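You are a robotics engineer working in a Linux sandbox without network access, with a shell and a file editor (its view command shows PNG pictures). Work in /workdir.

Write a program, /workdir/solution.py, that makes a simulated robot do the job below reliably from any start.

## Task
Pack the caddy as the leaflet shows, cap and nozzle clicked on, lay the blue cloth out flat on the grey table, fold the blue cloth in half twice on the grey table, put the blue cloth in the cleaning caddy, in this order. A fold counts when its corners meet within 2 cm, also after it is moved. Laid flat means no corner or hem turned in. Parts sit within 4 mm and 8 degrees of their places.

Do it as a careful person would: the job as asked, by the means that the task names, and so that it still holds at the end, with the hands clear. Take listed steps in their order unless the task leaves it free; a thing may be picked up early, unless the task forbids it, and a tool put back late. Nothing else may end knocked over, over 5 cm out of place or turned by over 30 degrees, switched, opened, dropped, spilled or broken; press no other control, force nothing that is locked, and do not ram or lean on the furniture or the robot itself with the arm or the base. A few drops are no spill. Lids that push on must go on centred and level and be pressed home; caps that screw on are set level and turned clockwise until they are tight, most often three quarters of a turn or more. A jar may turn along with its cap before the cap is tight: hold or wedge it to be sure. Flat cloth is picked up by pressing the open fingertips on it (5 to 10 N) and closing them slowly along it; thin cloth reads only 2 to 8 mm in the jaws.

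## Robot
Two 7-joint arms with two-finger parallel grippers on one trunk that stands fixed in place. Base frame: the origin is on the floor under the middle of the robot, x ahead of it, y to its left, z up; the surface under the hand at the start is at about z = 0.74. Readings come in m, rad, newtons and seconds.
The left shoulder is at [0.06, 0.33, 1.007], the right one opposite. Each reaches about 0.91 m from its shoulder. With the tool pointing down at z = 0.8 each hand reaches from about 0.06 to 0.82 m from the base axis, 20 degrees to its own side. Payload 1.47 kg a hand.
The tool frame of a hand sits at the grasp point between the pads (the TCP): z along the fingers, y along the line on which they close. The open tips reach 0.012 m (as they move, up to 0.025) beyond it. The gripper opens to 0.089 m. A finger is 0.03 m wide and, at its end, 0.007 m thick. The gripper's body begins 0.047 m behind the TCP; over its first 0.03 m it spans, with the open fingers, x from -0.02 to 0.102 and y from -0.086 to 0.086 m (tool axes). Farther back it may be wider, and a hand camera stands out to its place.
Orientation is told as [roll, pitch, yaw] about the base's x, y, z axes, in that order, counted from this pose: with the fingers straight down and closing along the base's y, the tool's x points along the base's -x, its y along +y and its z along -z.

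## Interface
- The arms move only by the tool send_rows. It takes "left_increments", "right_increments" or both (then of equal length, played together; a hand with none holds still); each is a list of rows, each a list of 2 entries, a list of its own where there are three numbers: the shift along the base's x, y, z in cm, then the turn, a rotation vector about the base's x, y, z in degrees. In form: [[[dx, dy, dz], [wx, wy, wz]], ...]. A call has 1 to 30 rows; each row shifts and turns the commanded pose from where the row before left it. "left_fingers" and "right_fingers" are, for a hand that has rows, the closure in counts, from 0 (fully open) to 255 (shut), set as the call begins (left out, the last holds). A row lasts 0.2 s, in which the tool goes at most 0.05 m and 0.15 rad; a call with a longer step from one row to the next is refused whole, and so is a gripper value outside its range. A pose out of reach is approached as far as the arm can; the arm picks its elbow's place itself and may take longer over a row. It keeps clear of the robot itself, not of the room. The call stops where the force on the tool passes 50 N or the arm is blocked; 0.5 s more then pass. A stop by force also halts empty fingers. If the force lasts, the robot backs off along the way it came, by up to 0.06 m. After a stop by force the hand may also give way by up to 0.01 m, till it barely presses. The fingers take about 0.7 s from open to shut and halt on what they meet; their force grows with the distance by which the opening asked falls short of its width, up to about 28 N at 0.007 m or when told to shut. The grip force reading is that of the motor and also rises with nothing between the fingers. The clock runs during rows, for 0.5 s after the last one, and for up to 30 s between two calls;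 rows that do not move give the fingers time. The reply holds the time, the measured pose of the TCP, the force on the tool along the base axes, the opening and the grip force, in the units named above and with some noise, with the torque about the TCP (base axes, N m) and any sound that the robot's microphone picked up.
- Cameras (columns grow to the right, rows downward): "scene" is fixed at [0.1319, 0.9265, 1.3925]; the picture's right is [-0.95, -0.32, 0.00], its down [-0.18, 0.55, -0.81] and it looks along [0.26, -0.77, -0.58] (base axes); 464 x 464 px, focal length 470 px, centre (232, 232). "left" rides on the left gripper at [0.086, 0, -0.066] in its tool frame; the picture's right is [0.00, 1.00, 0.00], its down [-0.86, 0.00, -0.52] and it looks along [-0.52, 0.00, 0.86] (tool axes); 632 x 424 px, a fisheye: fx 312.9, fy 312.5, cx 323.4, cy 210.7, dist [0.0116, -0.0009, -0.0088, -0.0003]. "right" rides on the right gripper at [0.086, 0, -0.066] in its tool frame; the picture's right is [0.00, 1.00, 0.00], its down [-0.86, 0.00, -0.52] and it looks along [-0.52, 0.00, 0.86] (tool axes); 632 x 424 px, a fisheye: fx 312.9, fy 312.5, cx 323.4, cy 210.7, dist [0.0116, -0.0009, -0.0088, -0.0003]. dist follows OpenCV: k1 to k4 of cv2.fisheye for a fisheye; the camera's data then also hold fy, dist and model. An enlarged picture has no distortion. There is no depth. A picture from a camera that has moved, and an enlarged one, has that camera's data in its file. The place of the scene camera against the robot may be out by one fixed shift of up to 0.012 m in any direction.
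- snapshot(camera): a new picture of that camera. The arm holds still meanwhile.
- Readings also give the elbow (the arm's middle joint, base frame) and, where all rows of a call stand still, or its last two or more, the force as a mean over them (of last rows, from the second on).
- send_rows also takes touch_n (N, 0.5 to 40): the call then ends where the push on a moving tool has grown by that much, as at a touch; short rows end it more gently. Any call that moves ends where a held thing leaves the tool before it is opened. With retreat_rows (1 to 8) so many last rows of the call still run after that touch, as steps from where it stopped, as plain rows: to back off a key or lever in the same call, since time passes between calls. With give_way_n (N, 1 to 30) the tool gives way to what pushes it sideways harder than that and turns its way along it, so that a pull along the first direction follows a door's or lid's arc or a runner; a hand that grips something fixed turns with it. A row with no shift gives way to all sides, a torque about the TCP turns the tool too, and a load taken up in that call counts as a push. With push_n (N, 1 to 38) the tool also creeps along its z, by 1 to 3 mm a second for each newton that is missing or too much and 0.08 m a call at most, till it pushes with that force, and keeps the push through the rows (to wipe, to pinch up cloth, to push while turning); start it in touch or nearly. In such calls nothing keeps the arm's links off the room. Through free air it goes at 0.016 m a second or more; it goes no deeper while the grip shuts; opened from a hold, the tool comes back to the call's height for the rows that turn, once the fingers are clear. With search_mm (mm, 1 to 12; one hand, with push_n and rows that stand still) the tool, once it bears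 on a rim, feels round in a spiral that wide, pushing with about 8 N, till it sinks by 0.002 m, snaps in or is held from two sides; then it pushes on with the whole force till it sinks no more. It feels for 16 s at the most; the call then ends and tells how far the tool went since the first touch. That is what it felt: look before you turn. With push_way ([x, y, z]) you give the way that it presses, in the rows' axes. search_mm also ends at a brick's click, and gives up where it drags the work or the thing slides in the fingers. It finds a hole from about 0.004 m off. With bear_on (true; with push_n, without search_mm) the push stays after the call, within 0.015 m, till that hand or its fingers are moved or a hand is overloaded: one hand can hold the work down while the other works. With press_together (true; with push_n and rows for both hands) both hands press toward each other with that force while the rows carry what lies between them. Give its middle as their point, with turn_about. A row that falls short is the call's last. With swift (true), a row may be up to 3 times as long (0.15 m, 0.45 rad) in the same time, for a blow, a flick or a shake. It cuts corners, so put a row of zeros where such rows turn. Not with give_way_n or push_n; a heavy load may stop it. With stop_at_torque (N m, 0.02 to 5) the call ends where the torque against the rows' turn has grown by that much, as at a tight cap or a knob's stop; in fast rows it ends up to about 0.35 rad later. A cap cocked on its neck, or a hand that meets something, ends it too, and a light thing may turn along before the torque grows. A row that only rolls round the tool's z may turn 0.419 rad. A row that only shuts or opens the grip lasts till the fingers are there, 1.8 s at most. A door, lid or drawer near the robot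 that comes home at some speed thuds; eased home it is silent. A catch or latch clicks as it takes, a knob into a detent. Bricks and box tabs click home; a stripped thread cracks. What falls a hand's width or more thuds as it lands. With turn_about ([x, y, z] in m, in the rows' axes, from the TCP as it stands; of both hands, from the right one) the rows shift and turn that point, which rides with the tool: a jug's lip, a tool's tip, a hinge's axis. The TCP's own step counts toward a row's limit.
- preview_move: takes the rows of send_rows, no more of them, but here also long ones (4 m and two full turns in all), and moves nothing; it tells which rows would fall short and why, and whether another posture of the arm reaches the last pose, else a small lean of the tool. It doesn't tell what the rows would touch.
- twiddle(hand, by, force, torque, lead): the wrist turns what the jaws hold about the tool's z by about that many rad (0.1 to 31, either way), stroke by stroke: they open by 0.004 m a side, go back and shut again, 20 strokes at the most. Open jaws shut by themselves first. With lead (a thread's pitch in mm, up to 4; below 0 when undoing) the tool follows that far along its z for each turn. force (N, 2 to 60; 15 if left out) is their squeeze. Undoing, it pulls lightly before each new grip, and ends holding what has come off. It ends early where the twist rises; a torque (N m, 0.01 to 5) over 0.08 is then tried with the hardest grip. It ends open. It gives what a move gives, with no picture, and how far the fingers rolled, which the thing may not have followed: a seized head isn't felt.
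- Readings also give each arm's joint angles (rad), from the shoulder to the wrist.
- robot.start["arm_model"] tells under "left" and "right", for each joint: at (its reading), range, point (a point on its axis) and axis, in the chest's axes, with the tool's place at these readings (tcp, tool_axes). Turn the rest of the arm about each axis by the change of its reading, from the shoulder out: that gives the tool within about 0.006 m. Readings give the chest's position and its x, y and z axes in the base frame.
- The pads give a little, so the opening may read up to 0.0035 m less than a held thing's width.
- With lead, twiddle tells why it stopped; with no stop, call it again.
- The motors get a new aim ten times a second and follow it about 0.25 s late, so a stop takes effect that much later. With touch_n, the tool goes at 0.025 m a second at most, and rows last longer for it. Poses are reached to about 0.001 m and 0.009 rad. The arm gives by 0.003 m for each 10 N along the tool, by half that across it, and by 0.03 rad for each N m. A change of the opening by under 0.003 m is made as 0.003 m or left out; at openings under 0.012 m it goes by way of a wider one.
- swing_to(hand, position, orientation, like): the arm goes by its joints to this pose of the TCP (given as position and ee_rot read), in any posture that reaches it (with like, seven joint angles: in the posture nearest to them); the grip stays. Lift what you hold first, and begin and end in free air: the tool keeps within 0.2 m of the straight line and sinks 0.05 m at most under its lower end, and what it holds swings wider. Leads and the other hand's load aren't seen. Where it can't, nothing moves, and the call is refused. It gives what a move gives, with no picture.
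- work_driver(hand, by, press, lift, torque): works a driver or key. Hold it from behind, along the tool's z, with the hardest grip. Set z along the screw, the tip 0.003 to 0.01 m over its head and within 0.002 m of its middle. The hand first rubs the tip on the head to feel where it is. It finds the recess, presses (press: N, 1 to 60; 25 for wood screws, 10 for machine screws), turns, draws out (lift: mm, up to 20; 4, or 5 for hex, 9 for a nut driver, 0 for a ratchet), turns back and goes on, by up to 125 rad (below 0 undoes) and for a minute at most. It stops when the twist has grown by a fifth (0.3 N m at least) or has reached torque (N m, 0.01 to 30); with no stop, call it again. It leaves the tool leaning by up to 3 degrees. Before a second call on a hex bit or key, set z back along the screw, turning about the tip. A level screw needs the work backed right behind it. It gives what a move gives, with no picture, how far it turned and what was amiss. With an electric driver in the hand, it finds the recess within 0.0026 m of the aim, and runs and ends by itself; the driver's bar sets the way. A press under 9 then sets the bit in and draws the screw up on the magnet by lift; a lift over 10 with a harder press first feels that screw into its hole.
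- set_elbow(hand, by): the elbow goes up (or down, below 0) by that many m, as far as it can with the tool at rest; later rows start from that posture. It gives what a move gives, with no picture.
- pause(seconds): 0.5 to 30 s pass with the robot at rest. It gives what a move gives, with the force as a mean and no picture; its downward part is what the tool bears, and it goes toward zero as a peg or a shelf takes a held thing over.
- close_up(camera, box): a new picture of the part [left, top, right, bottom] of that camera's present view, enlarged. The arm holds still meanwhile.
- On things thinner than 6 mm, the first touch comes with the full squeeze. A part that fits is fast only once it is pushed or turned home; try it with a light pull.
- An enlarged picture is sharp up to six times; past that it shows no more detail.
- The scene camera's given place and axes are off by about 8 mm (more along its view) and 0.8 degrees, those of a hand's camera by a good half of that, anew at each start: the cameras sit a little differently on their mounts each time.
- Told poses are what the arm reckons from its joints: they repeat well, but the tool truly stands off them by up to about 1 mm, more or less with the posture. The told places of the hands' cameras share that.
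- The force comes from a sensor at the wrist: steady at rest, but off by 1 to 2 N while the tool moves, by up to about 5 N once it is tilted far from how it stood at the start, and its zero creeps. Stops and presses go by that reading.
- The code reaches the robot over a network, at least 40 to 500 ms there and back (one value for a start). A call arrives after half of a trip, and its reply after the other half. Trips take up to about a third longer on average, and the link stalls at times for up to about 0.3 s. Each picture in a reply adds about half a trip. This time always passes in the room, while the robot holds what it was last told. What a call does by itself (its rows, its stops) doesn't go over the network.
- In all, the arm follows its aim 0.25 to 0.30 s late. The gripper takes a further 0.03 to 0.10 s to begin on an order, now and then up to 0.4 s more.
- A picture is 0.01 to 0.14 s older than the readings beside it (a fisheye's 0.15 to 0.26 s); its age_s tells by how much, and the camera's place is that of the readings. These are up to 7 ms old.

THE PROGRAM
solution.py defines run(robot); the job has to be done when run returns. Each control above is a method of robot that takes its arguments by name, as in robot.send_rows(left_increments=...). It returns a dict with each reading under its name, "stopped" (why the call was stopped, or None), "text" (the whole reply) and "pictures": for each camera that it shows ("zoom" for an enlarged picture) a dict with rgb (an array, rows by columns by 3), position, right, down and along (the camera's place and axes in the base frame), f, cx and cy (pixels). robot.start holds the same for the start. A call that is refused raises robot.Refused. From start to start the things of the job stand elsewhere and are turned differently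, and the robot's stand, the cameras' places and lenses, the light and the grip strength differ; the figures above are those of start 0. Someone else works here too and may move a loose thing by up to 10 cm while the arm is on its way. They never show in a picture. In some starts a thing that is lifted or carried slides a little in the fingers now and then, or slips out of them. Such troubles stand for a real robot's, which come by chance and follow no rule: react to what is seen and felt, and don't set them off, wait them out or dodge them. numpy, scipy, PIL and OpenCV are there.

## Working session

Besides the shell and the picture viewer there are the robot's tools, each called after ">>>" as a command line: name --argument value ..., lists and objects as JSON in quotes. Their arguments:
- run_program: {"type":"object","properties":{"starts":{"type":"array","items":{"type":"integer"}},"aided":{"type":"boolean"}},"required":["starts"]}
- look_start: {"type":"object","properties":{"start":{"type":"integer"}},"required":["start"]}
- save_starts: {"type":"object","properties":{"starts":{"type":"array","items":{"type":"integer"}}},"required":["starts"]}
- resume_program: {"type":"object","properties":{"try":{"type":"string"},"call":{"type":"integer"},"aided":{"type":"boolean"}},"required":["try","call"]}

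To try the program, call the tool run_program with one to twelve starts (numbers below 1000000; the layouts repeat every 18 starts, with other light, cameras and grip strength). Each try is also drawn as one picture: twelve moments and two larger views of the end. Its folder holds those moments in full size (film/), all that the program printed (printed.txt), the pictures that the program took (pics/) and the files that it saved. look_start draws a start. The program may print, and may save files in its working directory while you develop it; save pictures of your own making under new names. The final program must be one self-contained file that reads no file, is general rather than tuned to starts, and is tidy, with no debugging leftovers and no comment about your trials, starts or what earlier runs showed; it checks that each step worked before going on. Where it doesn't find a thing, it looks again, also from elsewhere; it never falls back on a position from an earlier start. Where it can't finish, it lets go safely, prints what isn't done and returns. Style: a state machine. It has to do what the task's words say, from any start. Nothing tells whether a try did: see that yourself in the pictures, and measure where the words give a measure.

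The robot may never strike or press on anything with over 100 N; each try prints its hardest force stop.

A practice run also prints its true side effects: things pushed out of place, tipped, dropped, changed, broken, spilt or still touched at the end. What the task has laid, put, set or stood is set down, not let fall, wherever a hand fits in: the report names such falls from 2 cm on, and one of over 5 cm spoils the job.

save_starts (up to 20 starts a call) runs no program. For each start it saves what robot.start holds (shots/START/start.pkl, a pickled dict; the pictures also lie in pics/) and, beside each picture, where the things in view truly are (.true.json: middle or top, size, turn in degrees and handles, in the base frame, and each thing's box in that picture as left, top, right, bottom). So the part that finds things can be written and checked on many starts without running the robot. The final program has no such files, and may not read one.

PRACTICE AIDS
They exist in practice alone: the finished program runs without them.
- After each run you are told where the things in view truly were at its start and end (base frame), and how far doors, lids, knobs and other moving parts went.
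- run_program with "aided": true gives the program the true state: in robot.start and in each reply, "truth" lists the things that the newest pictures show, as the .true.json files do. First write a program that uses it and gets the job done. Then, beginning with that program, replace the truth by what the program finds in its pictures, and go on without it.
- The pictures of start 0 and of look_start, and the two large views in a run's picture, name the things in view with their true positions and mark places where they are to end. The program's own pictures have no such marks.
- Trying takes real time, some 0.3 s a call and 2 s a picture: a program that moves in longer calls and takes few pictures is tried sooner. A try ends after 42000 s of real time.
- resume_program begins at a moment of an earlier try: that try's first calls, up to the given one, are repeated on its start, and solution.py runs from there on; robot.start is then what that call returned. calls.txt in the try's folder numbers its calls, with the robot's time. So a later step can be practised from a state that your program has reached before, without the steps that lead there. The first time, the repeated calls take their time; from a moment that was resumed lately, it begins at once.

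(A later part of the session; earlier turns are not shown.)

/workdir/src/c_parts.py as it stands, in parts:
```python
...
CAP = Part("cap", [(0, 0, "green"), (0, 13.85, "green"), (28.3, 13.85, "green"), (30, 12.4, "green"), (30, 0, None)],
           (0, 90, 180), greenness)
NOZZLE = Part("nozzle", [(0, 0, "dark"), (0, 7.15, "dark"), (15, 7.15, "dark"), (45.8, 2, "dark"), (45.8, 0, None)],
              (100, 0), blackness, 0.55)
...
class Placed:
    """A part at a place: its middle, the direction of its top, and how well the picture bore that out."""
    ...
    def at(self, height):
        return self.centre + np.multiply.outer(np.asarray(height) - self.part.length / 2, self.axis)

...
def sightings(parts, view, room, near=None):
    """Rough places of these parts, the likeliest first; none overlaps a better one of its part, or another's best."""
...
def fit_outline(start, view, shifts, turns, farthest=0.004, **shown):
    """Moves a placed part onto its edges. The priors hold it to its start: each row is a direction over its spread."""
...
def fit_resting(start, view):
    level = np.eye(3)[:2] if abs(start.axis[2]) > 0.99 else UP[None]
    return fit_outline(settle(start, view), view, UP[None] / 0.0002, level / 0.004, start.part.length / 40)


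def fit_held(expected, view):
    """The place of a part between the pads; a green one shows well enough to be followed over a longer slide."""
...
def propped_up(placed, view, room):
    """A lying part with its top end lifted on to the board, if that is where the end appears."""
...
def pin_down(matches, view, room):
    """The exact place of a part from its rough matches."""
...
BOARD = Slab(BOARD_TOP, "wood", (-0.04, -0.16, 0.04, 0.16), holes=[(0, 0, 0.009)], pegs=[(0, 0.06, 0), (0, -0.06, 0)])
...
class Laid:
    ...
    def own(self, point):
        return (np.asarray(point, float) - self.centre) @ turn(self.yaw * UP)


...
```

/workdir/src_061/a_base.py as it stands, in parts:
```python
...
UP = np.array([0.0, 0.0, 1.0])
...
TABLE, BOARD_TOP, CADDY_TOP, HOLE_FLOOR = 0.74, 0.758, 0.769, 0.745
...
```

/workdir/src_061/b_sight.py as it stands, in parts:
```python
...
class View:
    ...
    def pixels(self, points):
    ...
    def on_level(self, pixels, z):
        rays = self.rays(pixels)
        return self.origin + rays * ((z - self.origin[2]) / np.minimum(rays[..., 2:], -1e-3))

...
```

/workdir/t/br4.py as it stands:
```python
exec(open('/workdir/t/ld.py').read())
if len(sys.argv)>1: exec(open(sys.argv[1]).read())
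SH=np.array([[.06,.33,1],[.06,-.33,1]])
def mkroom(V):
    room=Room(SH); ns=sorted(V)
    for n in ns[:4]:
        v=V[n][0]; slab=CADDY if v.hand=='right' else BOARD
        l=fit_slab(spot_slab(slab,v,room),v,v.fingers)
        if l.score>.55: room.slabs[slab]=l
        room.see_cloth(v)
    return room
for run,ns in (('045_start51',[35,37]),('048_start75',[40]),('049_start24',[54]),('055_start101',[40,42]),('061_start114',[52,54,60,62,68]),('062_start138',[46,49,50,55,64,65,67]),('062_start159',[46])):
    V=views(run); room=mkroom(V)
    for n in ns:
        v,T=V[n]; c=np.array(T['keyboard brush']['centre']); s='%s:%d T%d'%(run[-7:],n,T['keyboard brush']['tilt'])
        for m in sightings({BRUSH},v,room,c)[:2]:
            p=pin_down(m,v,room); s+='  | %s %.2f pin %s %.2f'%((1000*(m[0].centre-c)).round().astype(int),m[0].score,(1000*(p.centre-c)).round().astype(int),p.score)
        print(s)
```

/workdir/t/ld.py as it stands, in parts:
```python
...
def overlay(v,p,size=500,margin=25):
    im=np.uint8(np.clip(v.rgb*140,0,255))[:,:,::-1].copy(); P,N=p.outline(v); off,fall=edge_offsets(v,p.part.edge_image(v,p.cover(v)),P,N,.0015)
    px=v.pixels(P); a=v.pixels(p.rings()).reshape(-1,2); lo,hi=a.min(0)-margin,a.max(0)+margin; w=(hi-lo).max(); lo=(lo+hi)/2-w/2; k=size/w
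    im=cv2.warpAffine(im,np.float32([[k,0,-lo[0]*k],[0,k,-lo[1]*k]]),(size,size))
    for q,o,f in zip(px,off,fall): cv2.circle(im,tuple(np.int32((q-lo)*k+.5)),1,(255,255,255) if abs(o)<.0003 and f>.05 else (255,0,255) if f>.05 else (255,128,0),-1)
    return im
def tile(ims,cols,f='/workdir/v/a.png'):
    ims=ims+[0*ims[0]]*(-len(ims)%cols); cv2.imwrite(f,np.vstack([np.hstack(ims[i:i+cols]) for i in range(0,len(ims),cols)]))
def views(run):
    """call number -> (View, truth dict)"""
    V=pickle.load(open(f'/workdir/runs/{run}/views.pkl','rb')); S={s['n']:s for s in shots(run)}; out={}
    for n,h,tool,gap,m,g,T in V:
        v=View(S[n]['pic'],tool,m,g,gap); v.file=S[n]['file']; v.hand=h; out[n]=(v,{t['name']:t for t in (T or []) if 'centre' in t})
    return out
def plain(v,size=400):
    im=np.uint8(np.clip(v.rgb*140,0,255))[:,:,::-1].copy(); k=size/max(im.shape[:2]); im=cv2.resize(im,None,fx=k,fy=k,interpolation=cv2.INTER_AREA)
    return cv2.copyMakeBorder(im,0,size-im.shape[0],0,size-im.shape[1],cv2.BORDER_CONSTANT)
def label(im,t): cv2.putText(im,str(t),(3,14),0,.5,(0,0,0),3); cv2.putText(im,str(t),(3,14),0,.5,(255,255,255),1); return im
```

View /workdir/v/a.png

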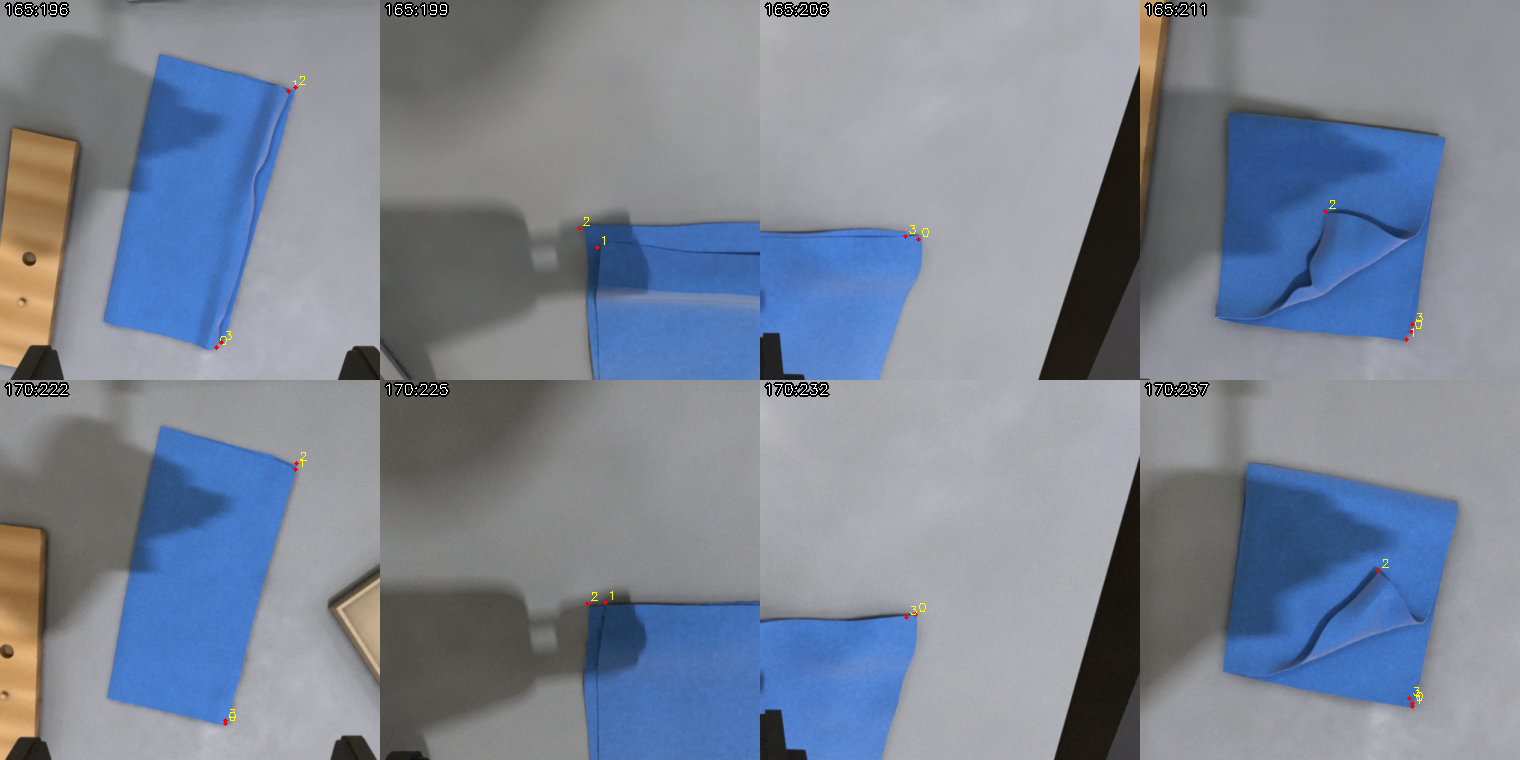

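```bash
cd /workdir && for s in 171; do grep -n "nozzle" runs/063_start$s/log.txt | grep -E "FIND_PART|REACH" | head -1; awk '/FIND_PART nozzle/{f=1} /AFTER_PACKING/{f=0} f' runs/063_start$s/log.txt | grep -v "slab" | cut -c1-170 | head -24; done; echo; awk '/FIND_PART cap/{f=1} /AFTER_PACKING/{f=0} f' runs/063_start166/log.txt | grep -v "slab\|parts " | cut -c1-190 | head -64
```

```text
83:#85 t=175.5 real=212 FIND_PART nozzle | r [ 0.3496 -0.5541  0.8544] gap 88.7
#85 t=175.5 real=212 FIND_PART nozzle | r [ 0.3496 -0.5541  0.8544] gap 88.7
      parts nozzle s0.61 [0.5548 0.4332 0.7459] t100.0 ERR[ 1.8  6.2 -8.1] T72
#87 t=178.3 real=215 REACH_FOR_PART nozzle | r [ 0.3496 -0.5542  0.8544] gap 88.7
      plan left g-100/32 2.09: az285 ln0 c0.01 o33 > az300 ln0 c0.00 o33 @0.40,-0.17
      see None
#91 t=188.7 real=225 FIND_PART nozzle | r [ 0.2504 -0.64    1.0195] gap 88.7
      parts nozzle s0.57 [0.556  0.4337 0.7459] t100.0 ERR[ 3.   6.7 -8.1] T72
#93 t=193.3 real=230 REACH_FOR_PART nozzle | r [ 0.2505 -0.6399  1.0195] gap 88.7
      plan left g100/32 2.22: az119 ln0 c0.01 o33 > az300 ln0 c0.00 o33 @0.50,-0.17
      see None
#96 t=200.2 real=239 FIND_PART nozzle | r [ 0.2504 -0.64    1.0195] gap 88.7
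      parts nozzle s0.59 [0.5564 0.4318 0.7459] t100.0 ERR[ 3.4  4.8 -8.1] T72
      parts nozzle s0.70 [0.5551 0.4278 0.7459] t100.0 ERR[ 2.1  0.8 -8.1] T72
      parts nozzle s0.46 [0.5563 0.4273 0.7459] t100.0 ERR[ 3.3  0.3 -8.1] T72
      parts nozzle s0.69 [0.5492 0.4402 0.7459] t100.0 ERR[-3.8 13.2 -8.1] T72
      parts nozzle s0.69 [0.5488 0.4413 0.7459] t100.0 ERR[-4.2 14.3 -8.1] T72
#106 t=219.8 real=265 REACH_FOR_PART nozzle | r [ 0.2505 -0.6402  1.0196] gap 88.7
      plan NO PLAN
      see None
#110 t=235.3 real=280 FIND_PART nozzle | r [ 0.6526 -0.3491  0.8932] gap 88.7
      parts nozzle s0.67 [0.2297 0.6321 0.7459] t100.0 ERR[-323.3  205.1   -8.1] T72
#112 t=239.4 real=286 REACH_FOR_PART nozzle | r [ 0.5404 -0.15    1.0593] gap 88.7
      plan NO PLAN
      see None

#76 t=168.6 real=220 FIND_PART cap | l [ 0.3198 -0.2862  0.8346] gap 88.8
#78 t=175.2 real=226 REACH_FOR_PART cap | l [0.3    0.4698 1.0596] gap 88.8
      plan left g75/19 2.11: az119 ln-14 c0.65 o47 > az59 ln-14 c0.05 o47 @0.35,0.24
      see cap s0.95 [0.2245 0.4628 0.7538] t90.0 ERR[ 0.5 -1.2 -0.2] T90
      plan left g75/19 2.48: az113 ln-14 c1.09 o36 > az59 ln-14 c0.05 o47 @0.35,0.24
#80 t=183.4 real=234 GRASP_PART cap | l [0.2125 0.4844 0.8345] gap 88.8
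#83 t=189.4 real=238 CARRY_PART cap | l [0.2203 0.4706 0.7711] gap 27.6
#84 t=193.6 real=243 SET_PART_DOWN cap | l [0.3603 0.2445 0.8166] gap 27.6
   #86 send_rows STOP stopped in row 5 (left hand): the force on the tool changed by as much as was asked; the commanded pose now li
      down 0.2 F [-0.3 -0.3  0. ]
#88 t=200.9 real=250 REACH_FOR_PART cap | l [0.3673 0.2591 0.8441] gap 47.6
      plan right g90/17 0.79: az59 ln0 c0.00 o47 > az90 ln90 c0.32 o47 FINAL
      see cap s0.84 [0.3575 0.2372 0.7538] t90.0 ERR[ 0.5 -0.8 -0.2] T90
      plan right g90/17 0.65: az59 ln0 c0.00 o47 > az90 ln90 c0.32 o47 FINAL
#92 t=212.8 real=261 GRASP_PART cap | r [0.3554 0.2393 0.8328] gap 88.8
#95 t=219.0 real=266 CARRY_PART cap | r [0.3589 0.2393 0.768 ] gap 27.6
      seat True caddy s0.93 base spray s1.00 [ 0.4535 -0.4334  0.7968] t0.1 ERR[ 0.5 -0.4 -1.2] T0
#98 t=229.1 real=281 AIM_PART cap | r [ 0.453  -0.5132  0.8874] gap 27.6
      held nominal cap s1.00 [ 0.453  -0.499   0.8849] t0.2 ERR[ 0.  -1.  -0.1] T0 | fit cap s0.59 [ 0.4532 -0.5058  0.8889] t0.2 ERR[ 0.2 -7.8  3.9] T0 d_tool [ 4.   0.2 -6.7] dang 0.0
#99 t=229.1 real=282 SEAT_PART cap | r [ 0.453  -0.5132  0.8874] gap 27.6
   #101 send_rows STOP stopped in row 3 (right hand): the force on the tool changed by as much as was asked; the commanded pose now l
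      down 30.0 F [-0.1 -0.1  0.5]
   #102 send_rows TEXT the right tool went since the first touch: [0.0022, 0.005, 0.0009]
      press 36 {'search_mm': 5} z 0.8706 F [-1.8 -2.5  8.2] gap 27.6 False [0.457, -0.42, 0.868]
      press 37 {} z 0.8508 F [-2.4  2.5 16.8] gap 27.6 False [0.458, -0.424, 0.854]
      press 2 {} z 0.8507 F [-1.   2.2  2.1] gap 27.6 False [0.457, -0.425, 0.854]
#106 t=256.1 real=323 CHECK_SEAT cap | r [ 0.4562 -0.4975  0.8595] gap 47.6
#108 t=257.5 real=325 NOTE_PACKED cap | r [ 0.4563 -0.497   0.8597] gap 88.4
#108 t=257.5 real=325 PRESS_HOME cap | r [ 0.4563 -0.497   0.8597] gap 88.4
#115 t=275.1 real=343 FIND_BASE cap | r [ 0.4537 -0.4327  0.9375] gap 88.8
#117 t=277.5 real=346 FIND_PART cap | r [ 0.413  -0.4335  1.0583] gap 88.8
#119 t=279.8 real=350 REACH_FOR_PART cap | r [ 0.3805 -0.3998  1.0598] gap 88.8
      plan right g160/12 2.90: az90 ln-20 c0.08 o47 > az90 ln70 c0.66 o47 @0.62,0.00
      see cap s0.95 [ 0.4727 -0.3167  0.7588] t90.0 ERR[-0.3  0.3 -0.2] T90
      plan right g90/17 0.72: az47 ln0 c0.09 o47 > az75 ln89 c0.32 o47 FINAL
#121 t=287.1 real=357 REACH_FOR_PART cap | r [ 0.4721 -0.2853  0.8382] gap 88.8
      plan right g90/17 0.72: az47 ln0 c0.09 o47 > az75 ln89 c0.32 o47 FINAL
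      see cap s1.00 [ 0.473  -0.3173  0.7588] t90.0 ERR[-0.  -0.3 -0.2] T90
      plan right g90/17 0.69: az47 ln0 c0.09 o47 > az75 ln89 c0.32 o47 FINAL
#123 t=290.4 real=360 GRASP_PART cap | r [ 0.4748 -0.3157  0.8378] gap 88.8
#126 t=296.2 real=365 CARRY_PART cap | r [ 0.4743 -0.3151  0.7721] gap 27.6
      seat True caddy s1.00 base spray s1.00 [ 0.4523 -0.4323  0.7968] t0.1 ERR[ 0.3 -0.3 -1.2] T0
#129 t=303.5 real=374 AIM_PART cap | r [ 0.4321 -0.5085  0.8871] gap 27.6
      held nominal cap s1.00 [ 0.4355 -0.4956  0.8846] t0.2 ERR[-0.5 -0.6 -0.4] T0 | fit cap s0.52 [ 0.434  -0.5024  0.8887] t0.2 ERR[-2.  -7.4  3.7] T0 d_tool [ 4.1  0.2 -6.9] dang 0.0
#130 t=303.5 real=375 SEAT_PART cap | r [ 0.4321 -0.5085  0.8871] gap 27.6
   #132 send_rows STOP stopped in row 3 (right hand): the force on the tool changed by as much as was asked; the commanded pose now l
      down 29.6 F [-0.1 -0.4  0.1]
   #133 send_rows TEXT the right tool went since the first touch: [0.0027, 0.0053, 0.0009]
      press 36 {'search_mm': 5} z 0.8703 F [-1.3 -2.3  7.4] gap 27.6 False [0.458, -0.42, 0.868]
      press 37 {} z 0.8511 F [-2.   2.9 22.2] gap 27.6 False [0.457, -0.422, 0.854]
      press 2 {} z 0.8515 F [0.  1.2 3.3] gap 27.6 False [0.456, -0.423, 0.855]
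   #136 send_rows TEXT heard: thud
#137 t=330.5 real=415 CHECK_SEAT cap | r [ 0.4375 -0.4932  0.8618] gap 47.2
#139 t=331.8 real=416 NOTE_PACKED cap | r [ 0.4376 -0.4935  0.8614] gap 88.8
#139 t=331.8 real=416 PRESS_HOME cap | r [ 0.4376 -0.4935  0.8614] gap 88.8
#146 t=349.1 real=429 FIND_BASE cap | r [ 0.4527 -0.4326  0.9374] gap 88.8
#148 t=351.5 real=433 FIND_PART cap | r [ 0.4132 -0.4313  1.0592] gap 88.8
#150 t=353.9 real=436 REACH_FOR_PART cap | r [ 0.3806 -0.4004  1.0587] gap 88.8
      plan NO PLAN
      see cap s0.72 [ 0.5041 -0.1778  0.7588] t90.0 ERR[ 0.1 -0.8 -0.2] T90
      plan NO PLAN
#152 t=359.4 real=442 MAKE_ROOM cap | l [0.2506 0.6405 1.0202] gap 88.4
#152 t=359.4 real=442 FIND_PART cap | l [0.2506 0.6405 1.0202] gap 88.4
#154 t=363.0 real=447 REACH_FOR_PART cap | l [0.2506 0.6405 1.0202] gap 88.4
```

```bash
cd /workdir && cat > t/hq.py <<'EOF'
exec(open('/workdir/t/ld.py').read())
V=views('063_start166'); ims=[]
for n in (99,130):
    v,T=V[n]; e=Placed(CAP,np.array(T['spray cap']['centre']),UP); R=v.tool[1]
    turns = np.array([R[:, 1] / 0.002, np.cross(e.axis, R[:, 1]) / 0.015])
    a=fit_outline(e, v, R.T / [[0.0015], [0.0002], [0.0015]], turns); b=fit_held(e,v); print(a.score,mmm:=(a.centre-e.centre)*1000,b.score,(b.centre-e.centre)*1000)
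    ims+=[overlay(v,a,380,60),overlay(v,b,380,60)]
V=views('063_start171'); print([n for n in V if 85<n<112])
for n in (90,91,95,96): ims.append(label(plain(V[n][0],380),n))
tile(ims,4)
EOF
python3 t/hq.py
```

```text
0.39055120944976807 [ 0.0183 -0.873  -1.1426] 0.46987074613571167 [ 0.3071 -4.6423  1.5438]
0.39285945892333984 [-0.2457 -1.0135 -1.2283] 0.4000000059604645 [-0.2746 -1.9799 -0.5953]
[87, 90, 91, 93, 95, 96, 98, 100, 102, 104, 106, 109, 110]
```

View /workdir/v/a.png

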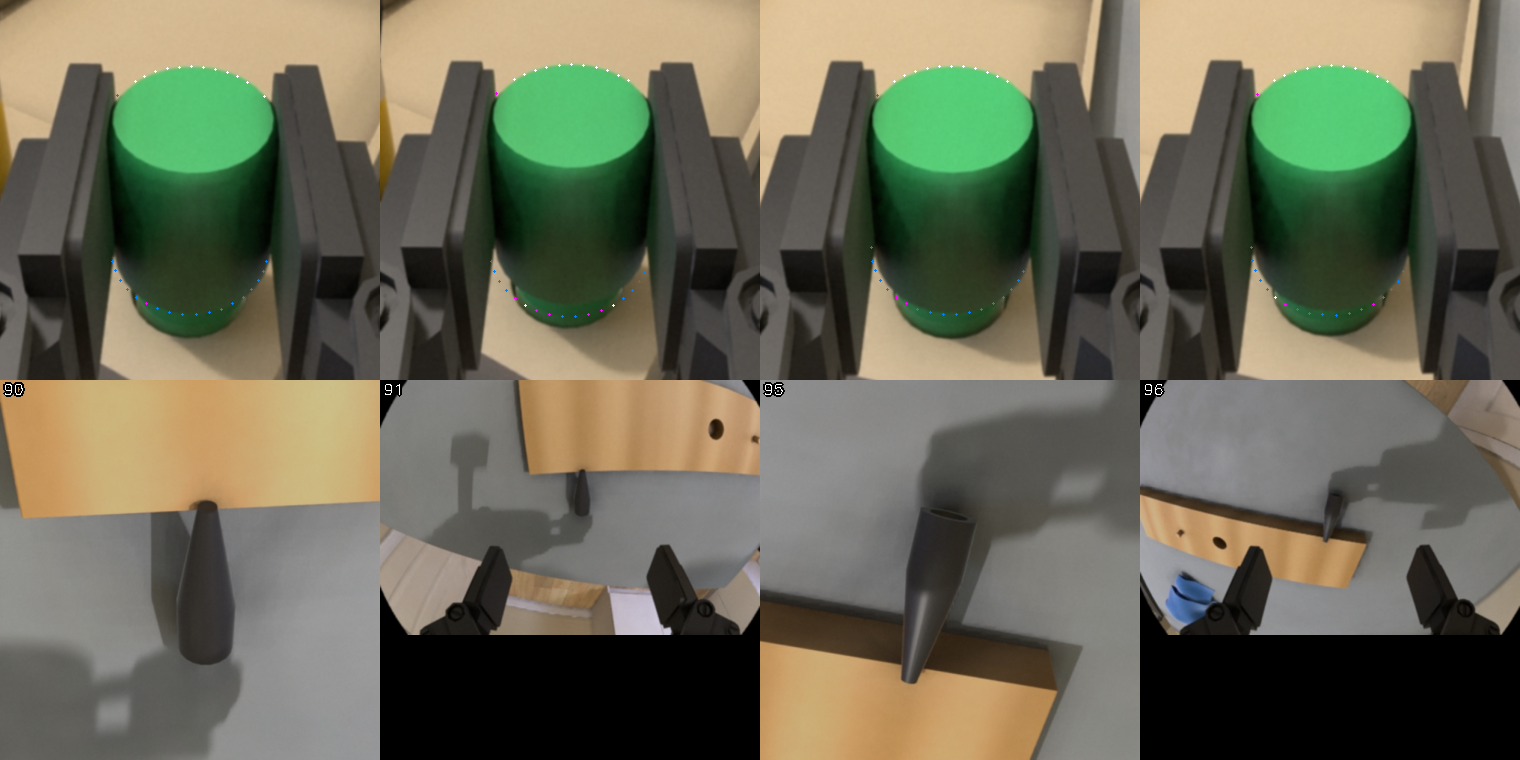

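```bash
cd /workdir && cat > t/np3.py <<'EOF'
exec(open('/workdir/t/br4.py').read().split('for run,ns in')[0])
V=views('063_start171'); room=mkroom(V); print(room.slabs[BOARD].centre,np.degrees(room.slabs[BOARD].yaw))
for n in (90,91,95,96):
    v,T=V[n]; c=np.array(T['blower nozzle']['centre'])
    for m in sightings({NOZZLE},v,room,c)[:2]:
        p=pin_down(m,v,room); f=fit_resting(m[0],v); q=propped_up(f,v,room); part=NOZZLE
        foot, tip = v.on_level(v.pixels(f.at([0, part.length])), np.array([[TABLE + part.radii[1]], [BOARD_TOP + part.radii[-2]]]))
        print(n,'rough',(1000*(m[0].centre-c)).round(),'%.2f'%m[0].score,'rest %.2f'%f.score,'prop %.2f'%q.score,'pin',(1000*(p.centre-c)).round(),'%.2f'%p.score,'t%d'%np.degrees(p.tilt),'tip own',room.slabs[BOARD].own(tip)*1000,'len',1000*np.linalg.norm(tip-foot))
EOF
python3 t/np3.py; for s in 059_start135 055_start117 061_start117 061_start135 047_start63; do grep "see nozzle\|see None" runs/$s/log.txt | head -1; done;  awk '/FIND_PART nozzle/{f=1} /AFTER_PACKING/{f=0} f' runs/063_start168/log.txt | grep -v "slab\|parts \|STOP\|down" | cut -c1-200 | head -60
```

```text
[0.4569 0.3341 0.758 ] 107.36161100845621
90 rough [ 5. -8. 27.] 0.72 rest 0.24 prop 0.00 pin [-2.  6. -8.] 0.29 t100 tip own [  86.5689 -121.0724    2.    ] len 28.97663989656948
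91 rough [ 6. -9. 27.] 0.73 rest 0.31 prop 0.00 pin [-2.  7. -8.] 0.41 t100 tip own [  82.8861 -120.7919    2.    ] len 28.111576849564173
95 rough [ 3.  4. -8.] 0.59 rest 0.42 prop 0.00 pin [ 2. -4. -5.] 0.50 t88 tip own [  51.4875 -121.3496    2.    ] len 32.40360632078699
96 rough [ 5.  4. -8.] 0.63 rest 0.41 prop 0.00 pin [ 1.  1. -8.] 0.41 t99 tip own [  51.5179 -119.1736    2.    ] len 32.569307838605816
      see nozzle s0.74 [0.5532 0.4274 0.7536] t76.5 ERR[ 0.2  1.4 -0.4] T72
      see nozzle s0.70 [0.5528 0.4259 0.7536] t76.4 ERR[-0.2 -1.1 -0.4] T72
      see nozzle s0.69 [0.5519 0.425  0.7536] t76.2 ERR[-1.1 -2.  -0.4] T72
      see nozzle s0.72 [0.5535 0.4274 0.7536] t76.5 ERR[ 0.5  1.4 -0.4] T72
      see nozzle s0.93 [0.5532 0.4269 0.7536] t76.1 ERR[ 0.2 -0.1 -0.4] T72
#127 t=317.4 real=383 FIND_PART nozzle | r [ 0.5814 -0.4327  0.8692] gap 88.8
#129 t=322.4 real=388 REACH_FOR_PART nozzle | r [ 0.5814 -0.4328  0.8692] gap 88.8
      plan right g-45/13 0.87: az15 ln55 c0.29 o34 > az285 ln-44 c0.16 o34 FINAL
      see None
#133 t=334.4 real=400 FIND_PART nozzle | r [0.476  0.2944 0.8243] gap 88.8
      change_posture left [ 0.3002 -0.0002  1.0201] [ 1.119 -0.412  0.049  2.405 -0.574  0.997  1.449]
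#149 t=377.6 real=442 REACH_FOR_PART nozzle | r [ 0.5401 -0.1498  1.0584] gap 88.8
      plan left g100/12 1.73: az14 ln0 c0.09 o34 > az300 ln0 c0.00 o34 @0.44,0.13
      change_posture left [0.2229 0.6463 1.02  ] [-1.101 -0.415  0.005  2.292  0.003  1.265 -0.834]
      see None
#154 t=392.9 real=454 FIND_PART nozzle | r [ 0.2504 -0.6403  1.0207] gap 88.8
      change_posture left [ 0.3003 -0.      1.0196] [ 1.124 -0.407  0.045  2.4   -0.574  1.004  1.445]
#168 t=424.8 real=489 REACH_FOR_PART nozzle | r [ 0.5399 -0.1488  1.0589] gap 88.8
      plan left g-100/12 1.79: az180 ln0 c0.10 o34 > az120 ln0 c0.00 o34 @0.45,0.13
      see None
#172 t=440.6 real=503 FIND_PART nozzle | r [ 0.2503 -0.6406  1.02  ] gap 88.8
      change_posture left [0.3008 0.4703 1.0193] [-0.785 -1.124 -0.017  2.841  0.421  1.065 -0.929]
#180 t=455.7 real=517 REACH_FOR_PART nozzle | r [ 0.2503 -0.6406  1.0199] gap 88.8
      plan NO PLAN
      see nozzle s0.98 [0.532  0.3106 0.764 ] t100.0 ERR[-1.   0.6 -0. ] T100
      plan left g-100/12 1.42: az1 ln0 c0.00 o34 > az330 ln0 c0.00 o34 @0.50,0.11
#182 t=459.4 real=521 REACH_FOR_PART nozzle | l [0.5243 0.3199 0.8991] gap 88.4
      plan left g-100/12 1.42: az1 ln0 c0.00 o34 > az330 ln0 c0.00 o34 @0.50,0.11
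      see nozzle s0.84 [0.5326 0.3101 0.7639] t100.0 ERR[-0.4  0.1 -0.1] T100
      plan left g-100/12 1.38: az1 ln0 c0.00 o34 > az330 ln0 c0.00 o34 @0.50,0.11
#184 t=463.4 real=526 GRASP_PART nozzle | l [0.5429 0.3117 0.8512] gap 88.4
#187 t=469.5 real=531 CARRY_PART nozzle | l [0.5434 0.3101 0.7858] gap 14.4
#188 t=472.4 real=535 SET_PART_DOWN nozzle | l [0.5097 0.1097 0.8127] gap 14.4
#192 t=479.6 real=543 REACH_FOR_PART nozzle | l [0.5095 0.1104 0.8432] gap 34.8
      plan right g-45/13 1.00: az330 ln55 c0.29 o34 > az285 ln-44 c0.16 o34 FINAL
      see nozzle s0.74 [0.4958 0.1142 0.7459] t100.0 ERR[-4.2 -0.8 -0.1] T100
      plan right g-45/13 0.71: az330 ln54 c0.29 o34 > az285 ln-44 c0.16 o34 FINAL
#195 t=492.1 real=553 GRASP_PART nozzle | r [0.4513 0.1424 0.8062] gap 88.8
GIVEUP dev limit {'reach the spray': 2, 'pick up the spray': 2, 'carry the spray': 2, 'move the spray on': 1, 'seat the spray': 1, 'find the brush': 1, 'reach the brush': 1, 'pick up the brush': 1, 'c
```

```bash
cd /workdir; ls; wc -l src/*; ls runs | tail -5; cat mkf.sh; cat mkp.sh
```

```text
__pycache__
exp
lc.sh
lg.sh
mk.sh
mkf.sh
mkp.sh
mkx.sh
mont.py
pics
runs
s2.sh
s3.sh
shots
solution.py
src
src_045
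src_047
src_048
src_049
src_051
src_052
src_056
src_060
src_061
src_0800
src_1130
src_1600
start0
summ.sh
t
tab.py
v
   279 src/a_base.py
   255 src/b_sight.py
   467 src/c_parts.py
    14 src/camx.py
   141 src/d_room.py
    40 src/dev.py
    51 src/dev2.py
   183 src/e_plan.py
   431 src/f_cloth.py
   587 src/g_pack.py
   534 src/h_fold.py
    11 src/i_run.py
    57 src/xlib.py
  3050 total
063_start167
063_start168
063_start169
063_start170
063_start171
#!/bin/bash
cd /workdir; cat src/a_base.py src/b_sight.py src/c_parts.py src/d_room.py src/e_plan.py src/f_cloth.py src/g_pack.py src/h_fold.py src/i_run.py > solution.py; python3 -m py_compile solution.py
#!/bin/bash
cd /workdir; cat src/a_base.py src/b_*.py src/c_parts.py src/d_room.py src/e_*.py src/f_*.py src/g_*.py src/h_*.py src/i_run.py src/dev.py src/dev2.py "$@" 2>/dev/null > solution.py; python3 -m py_compile solution.py
```

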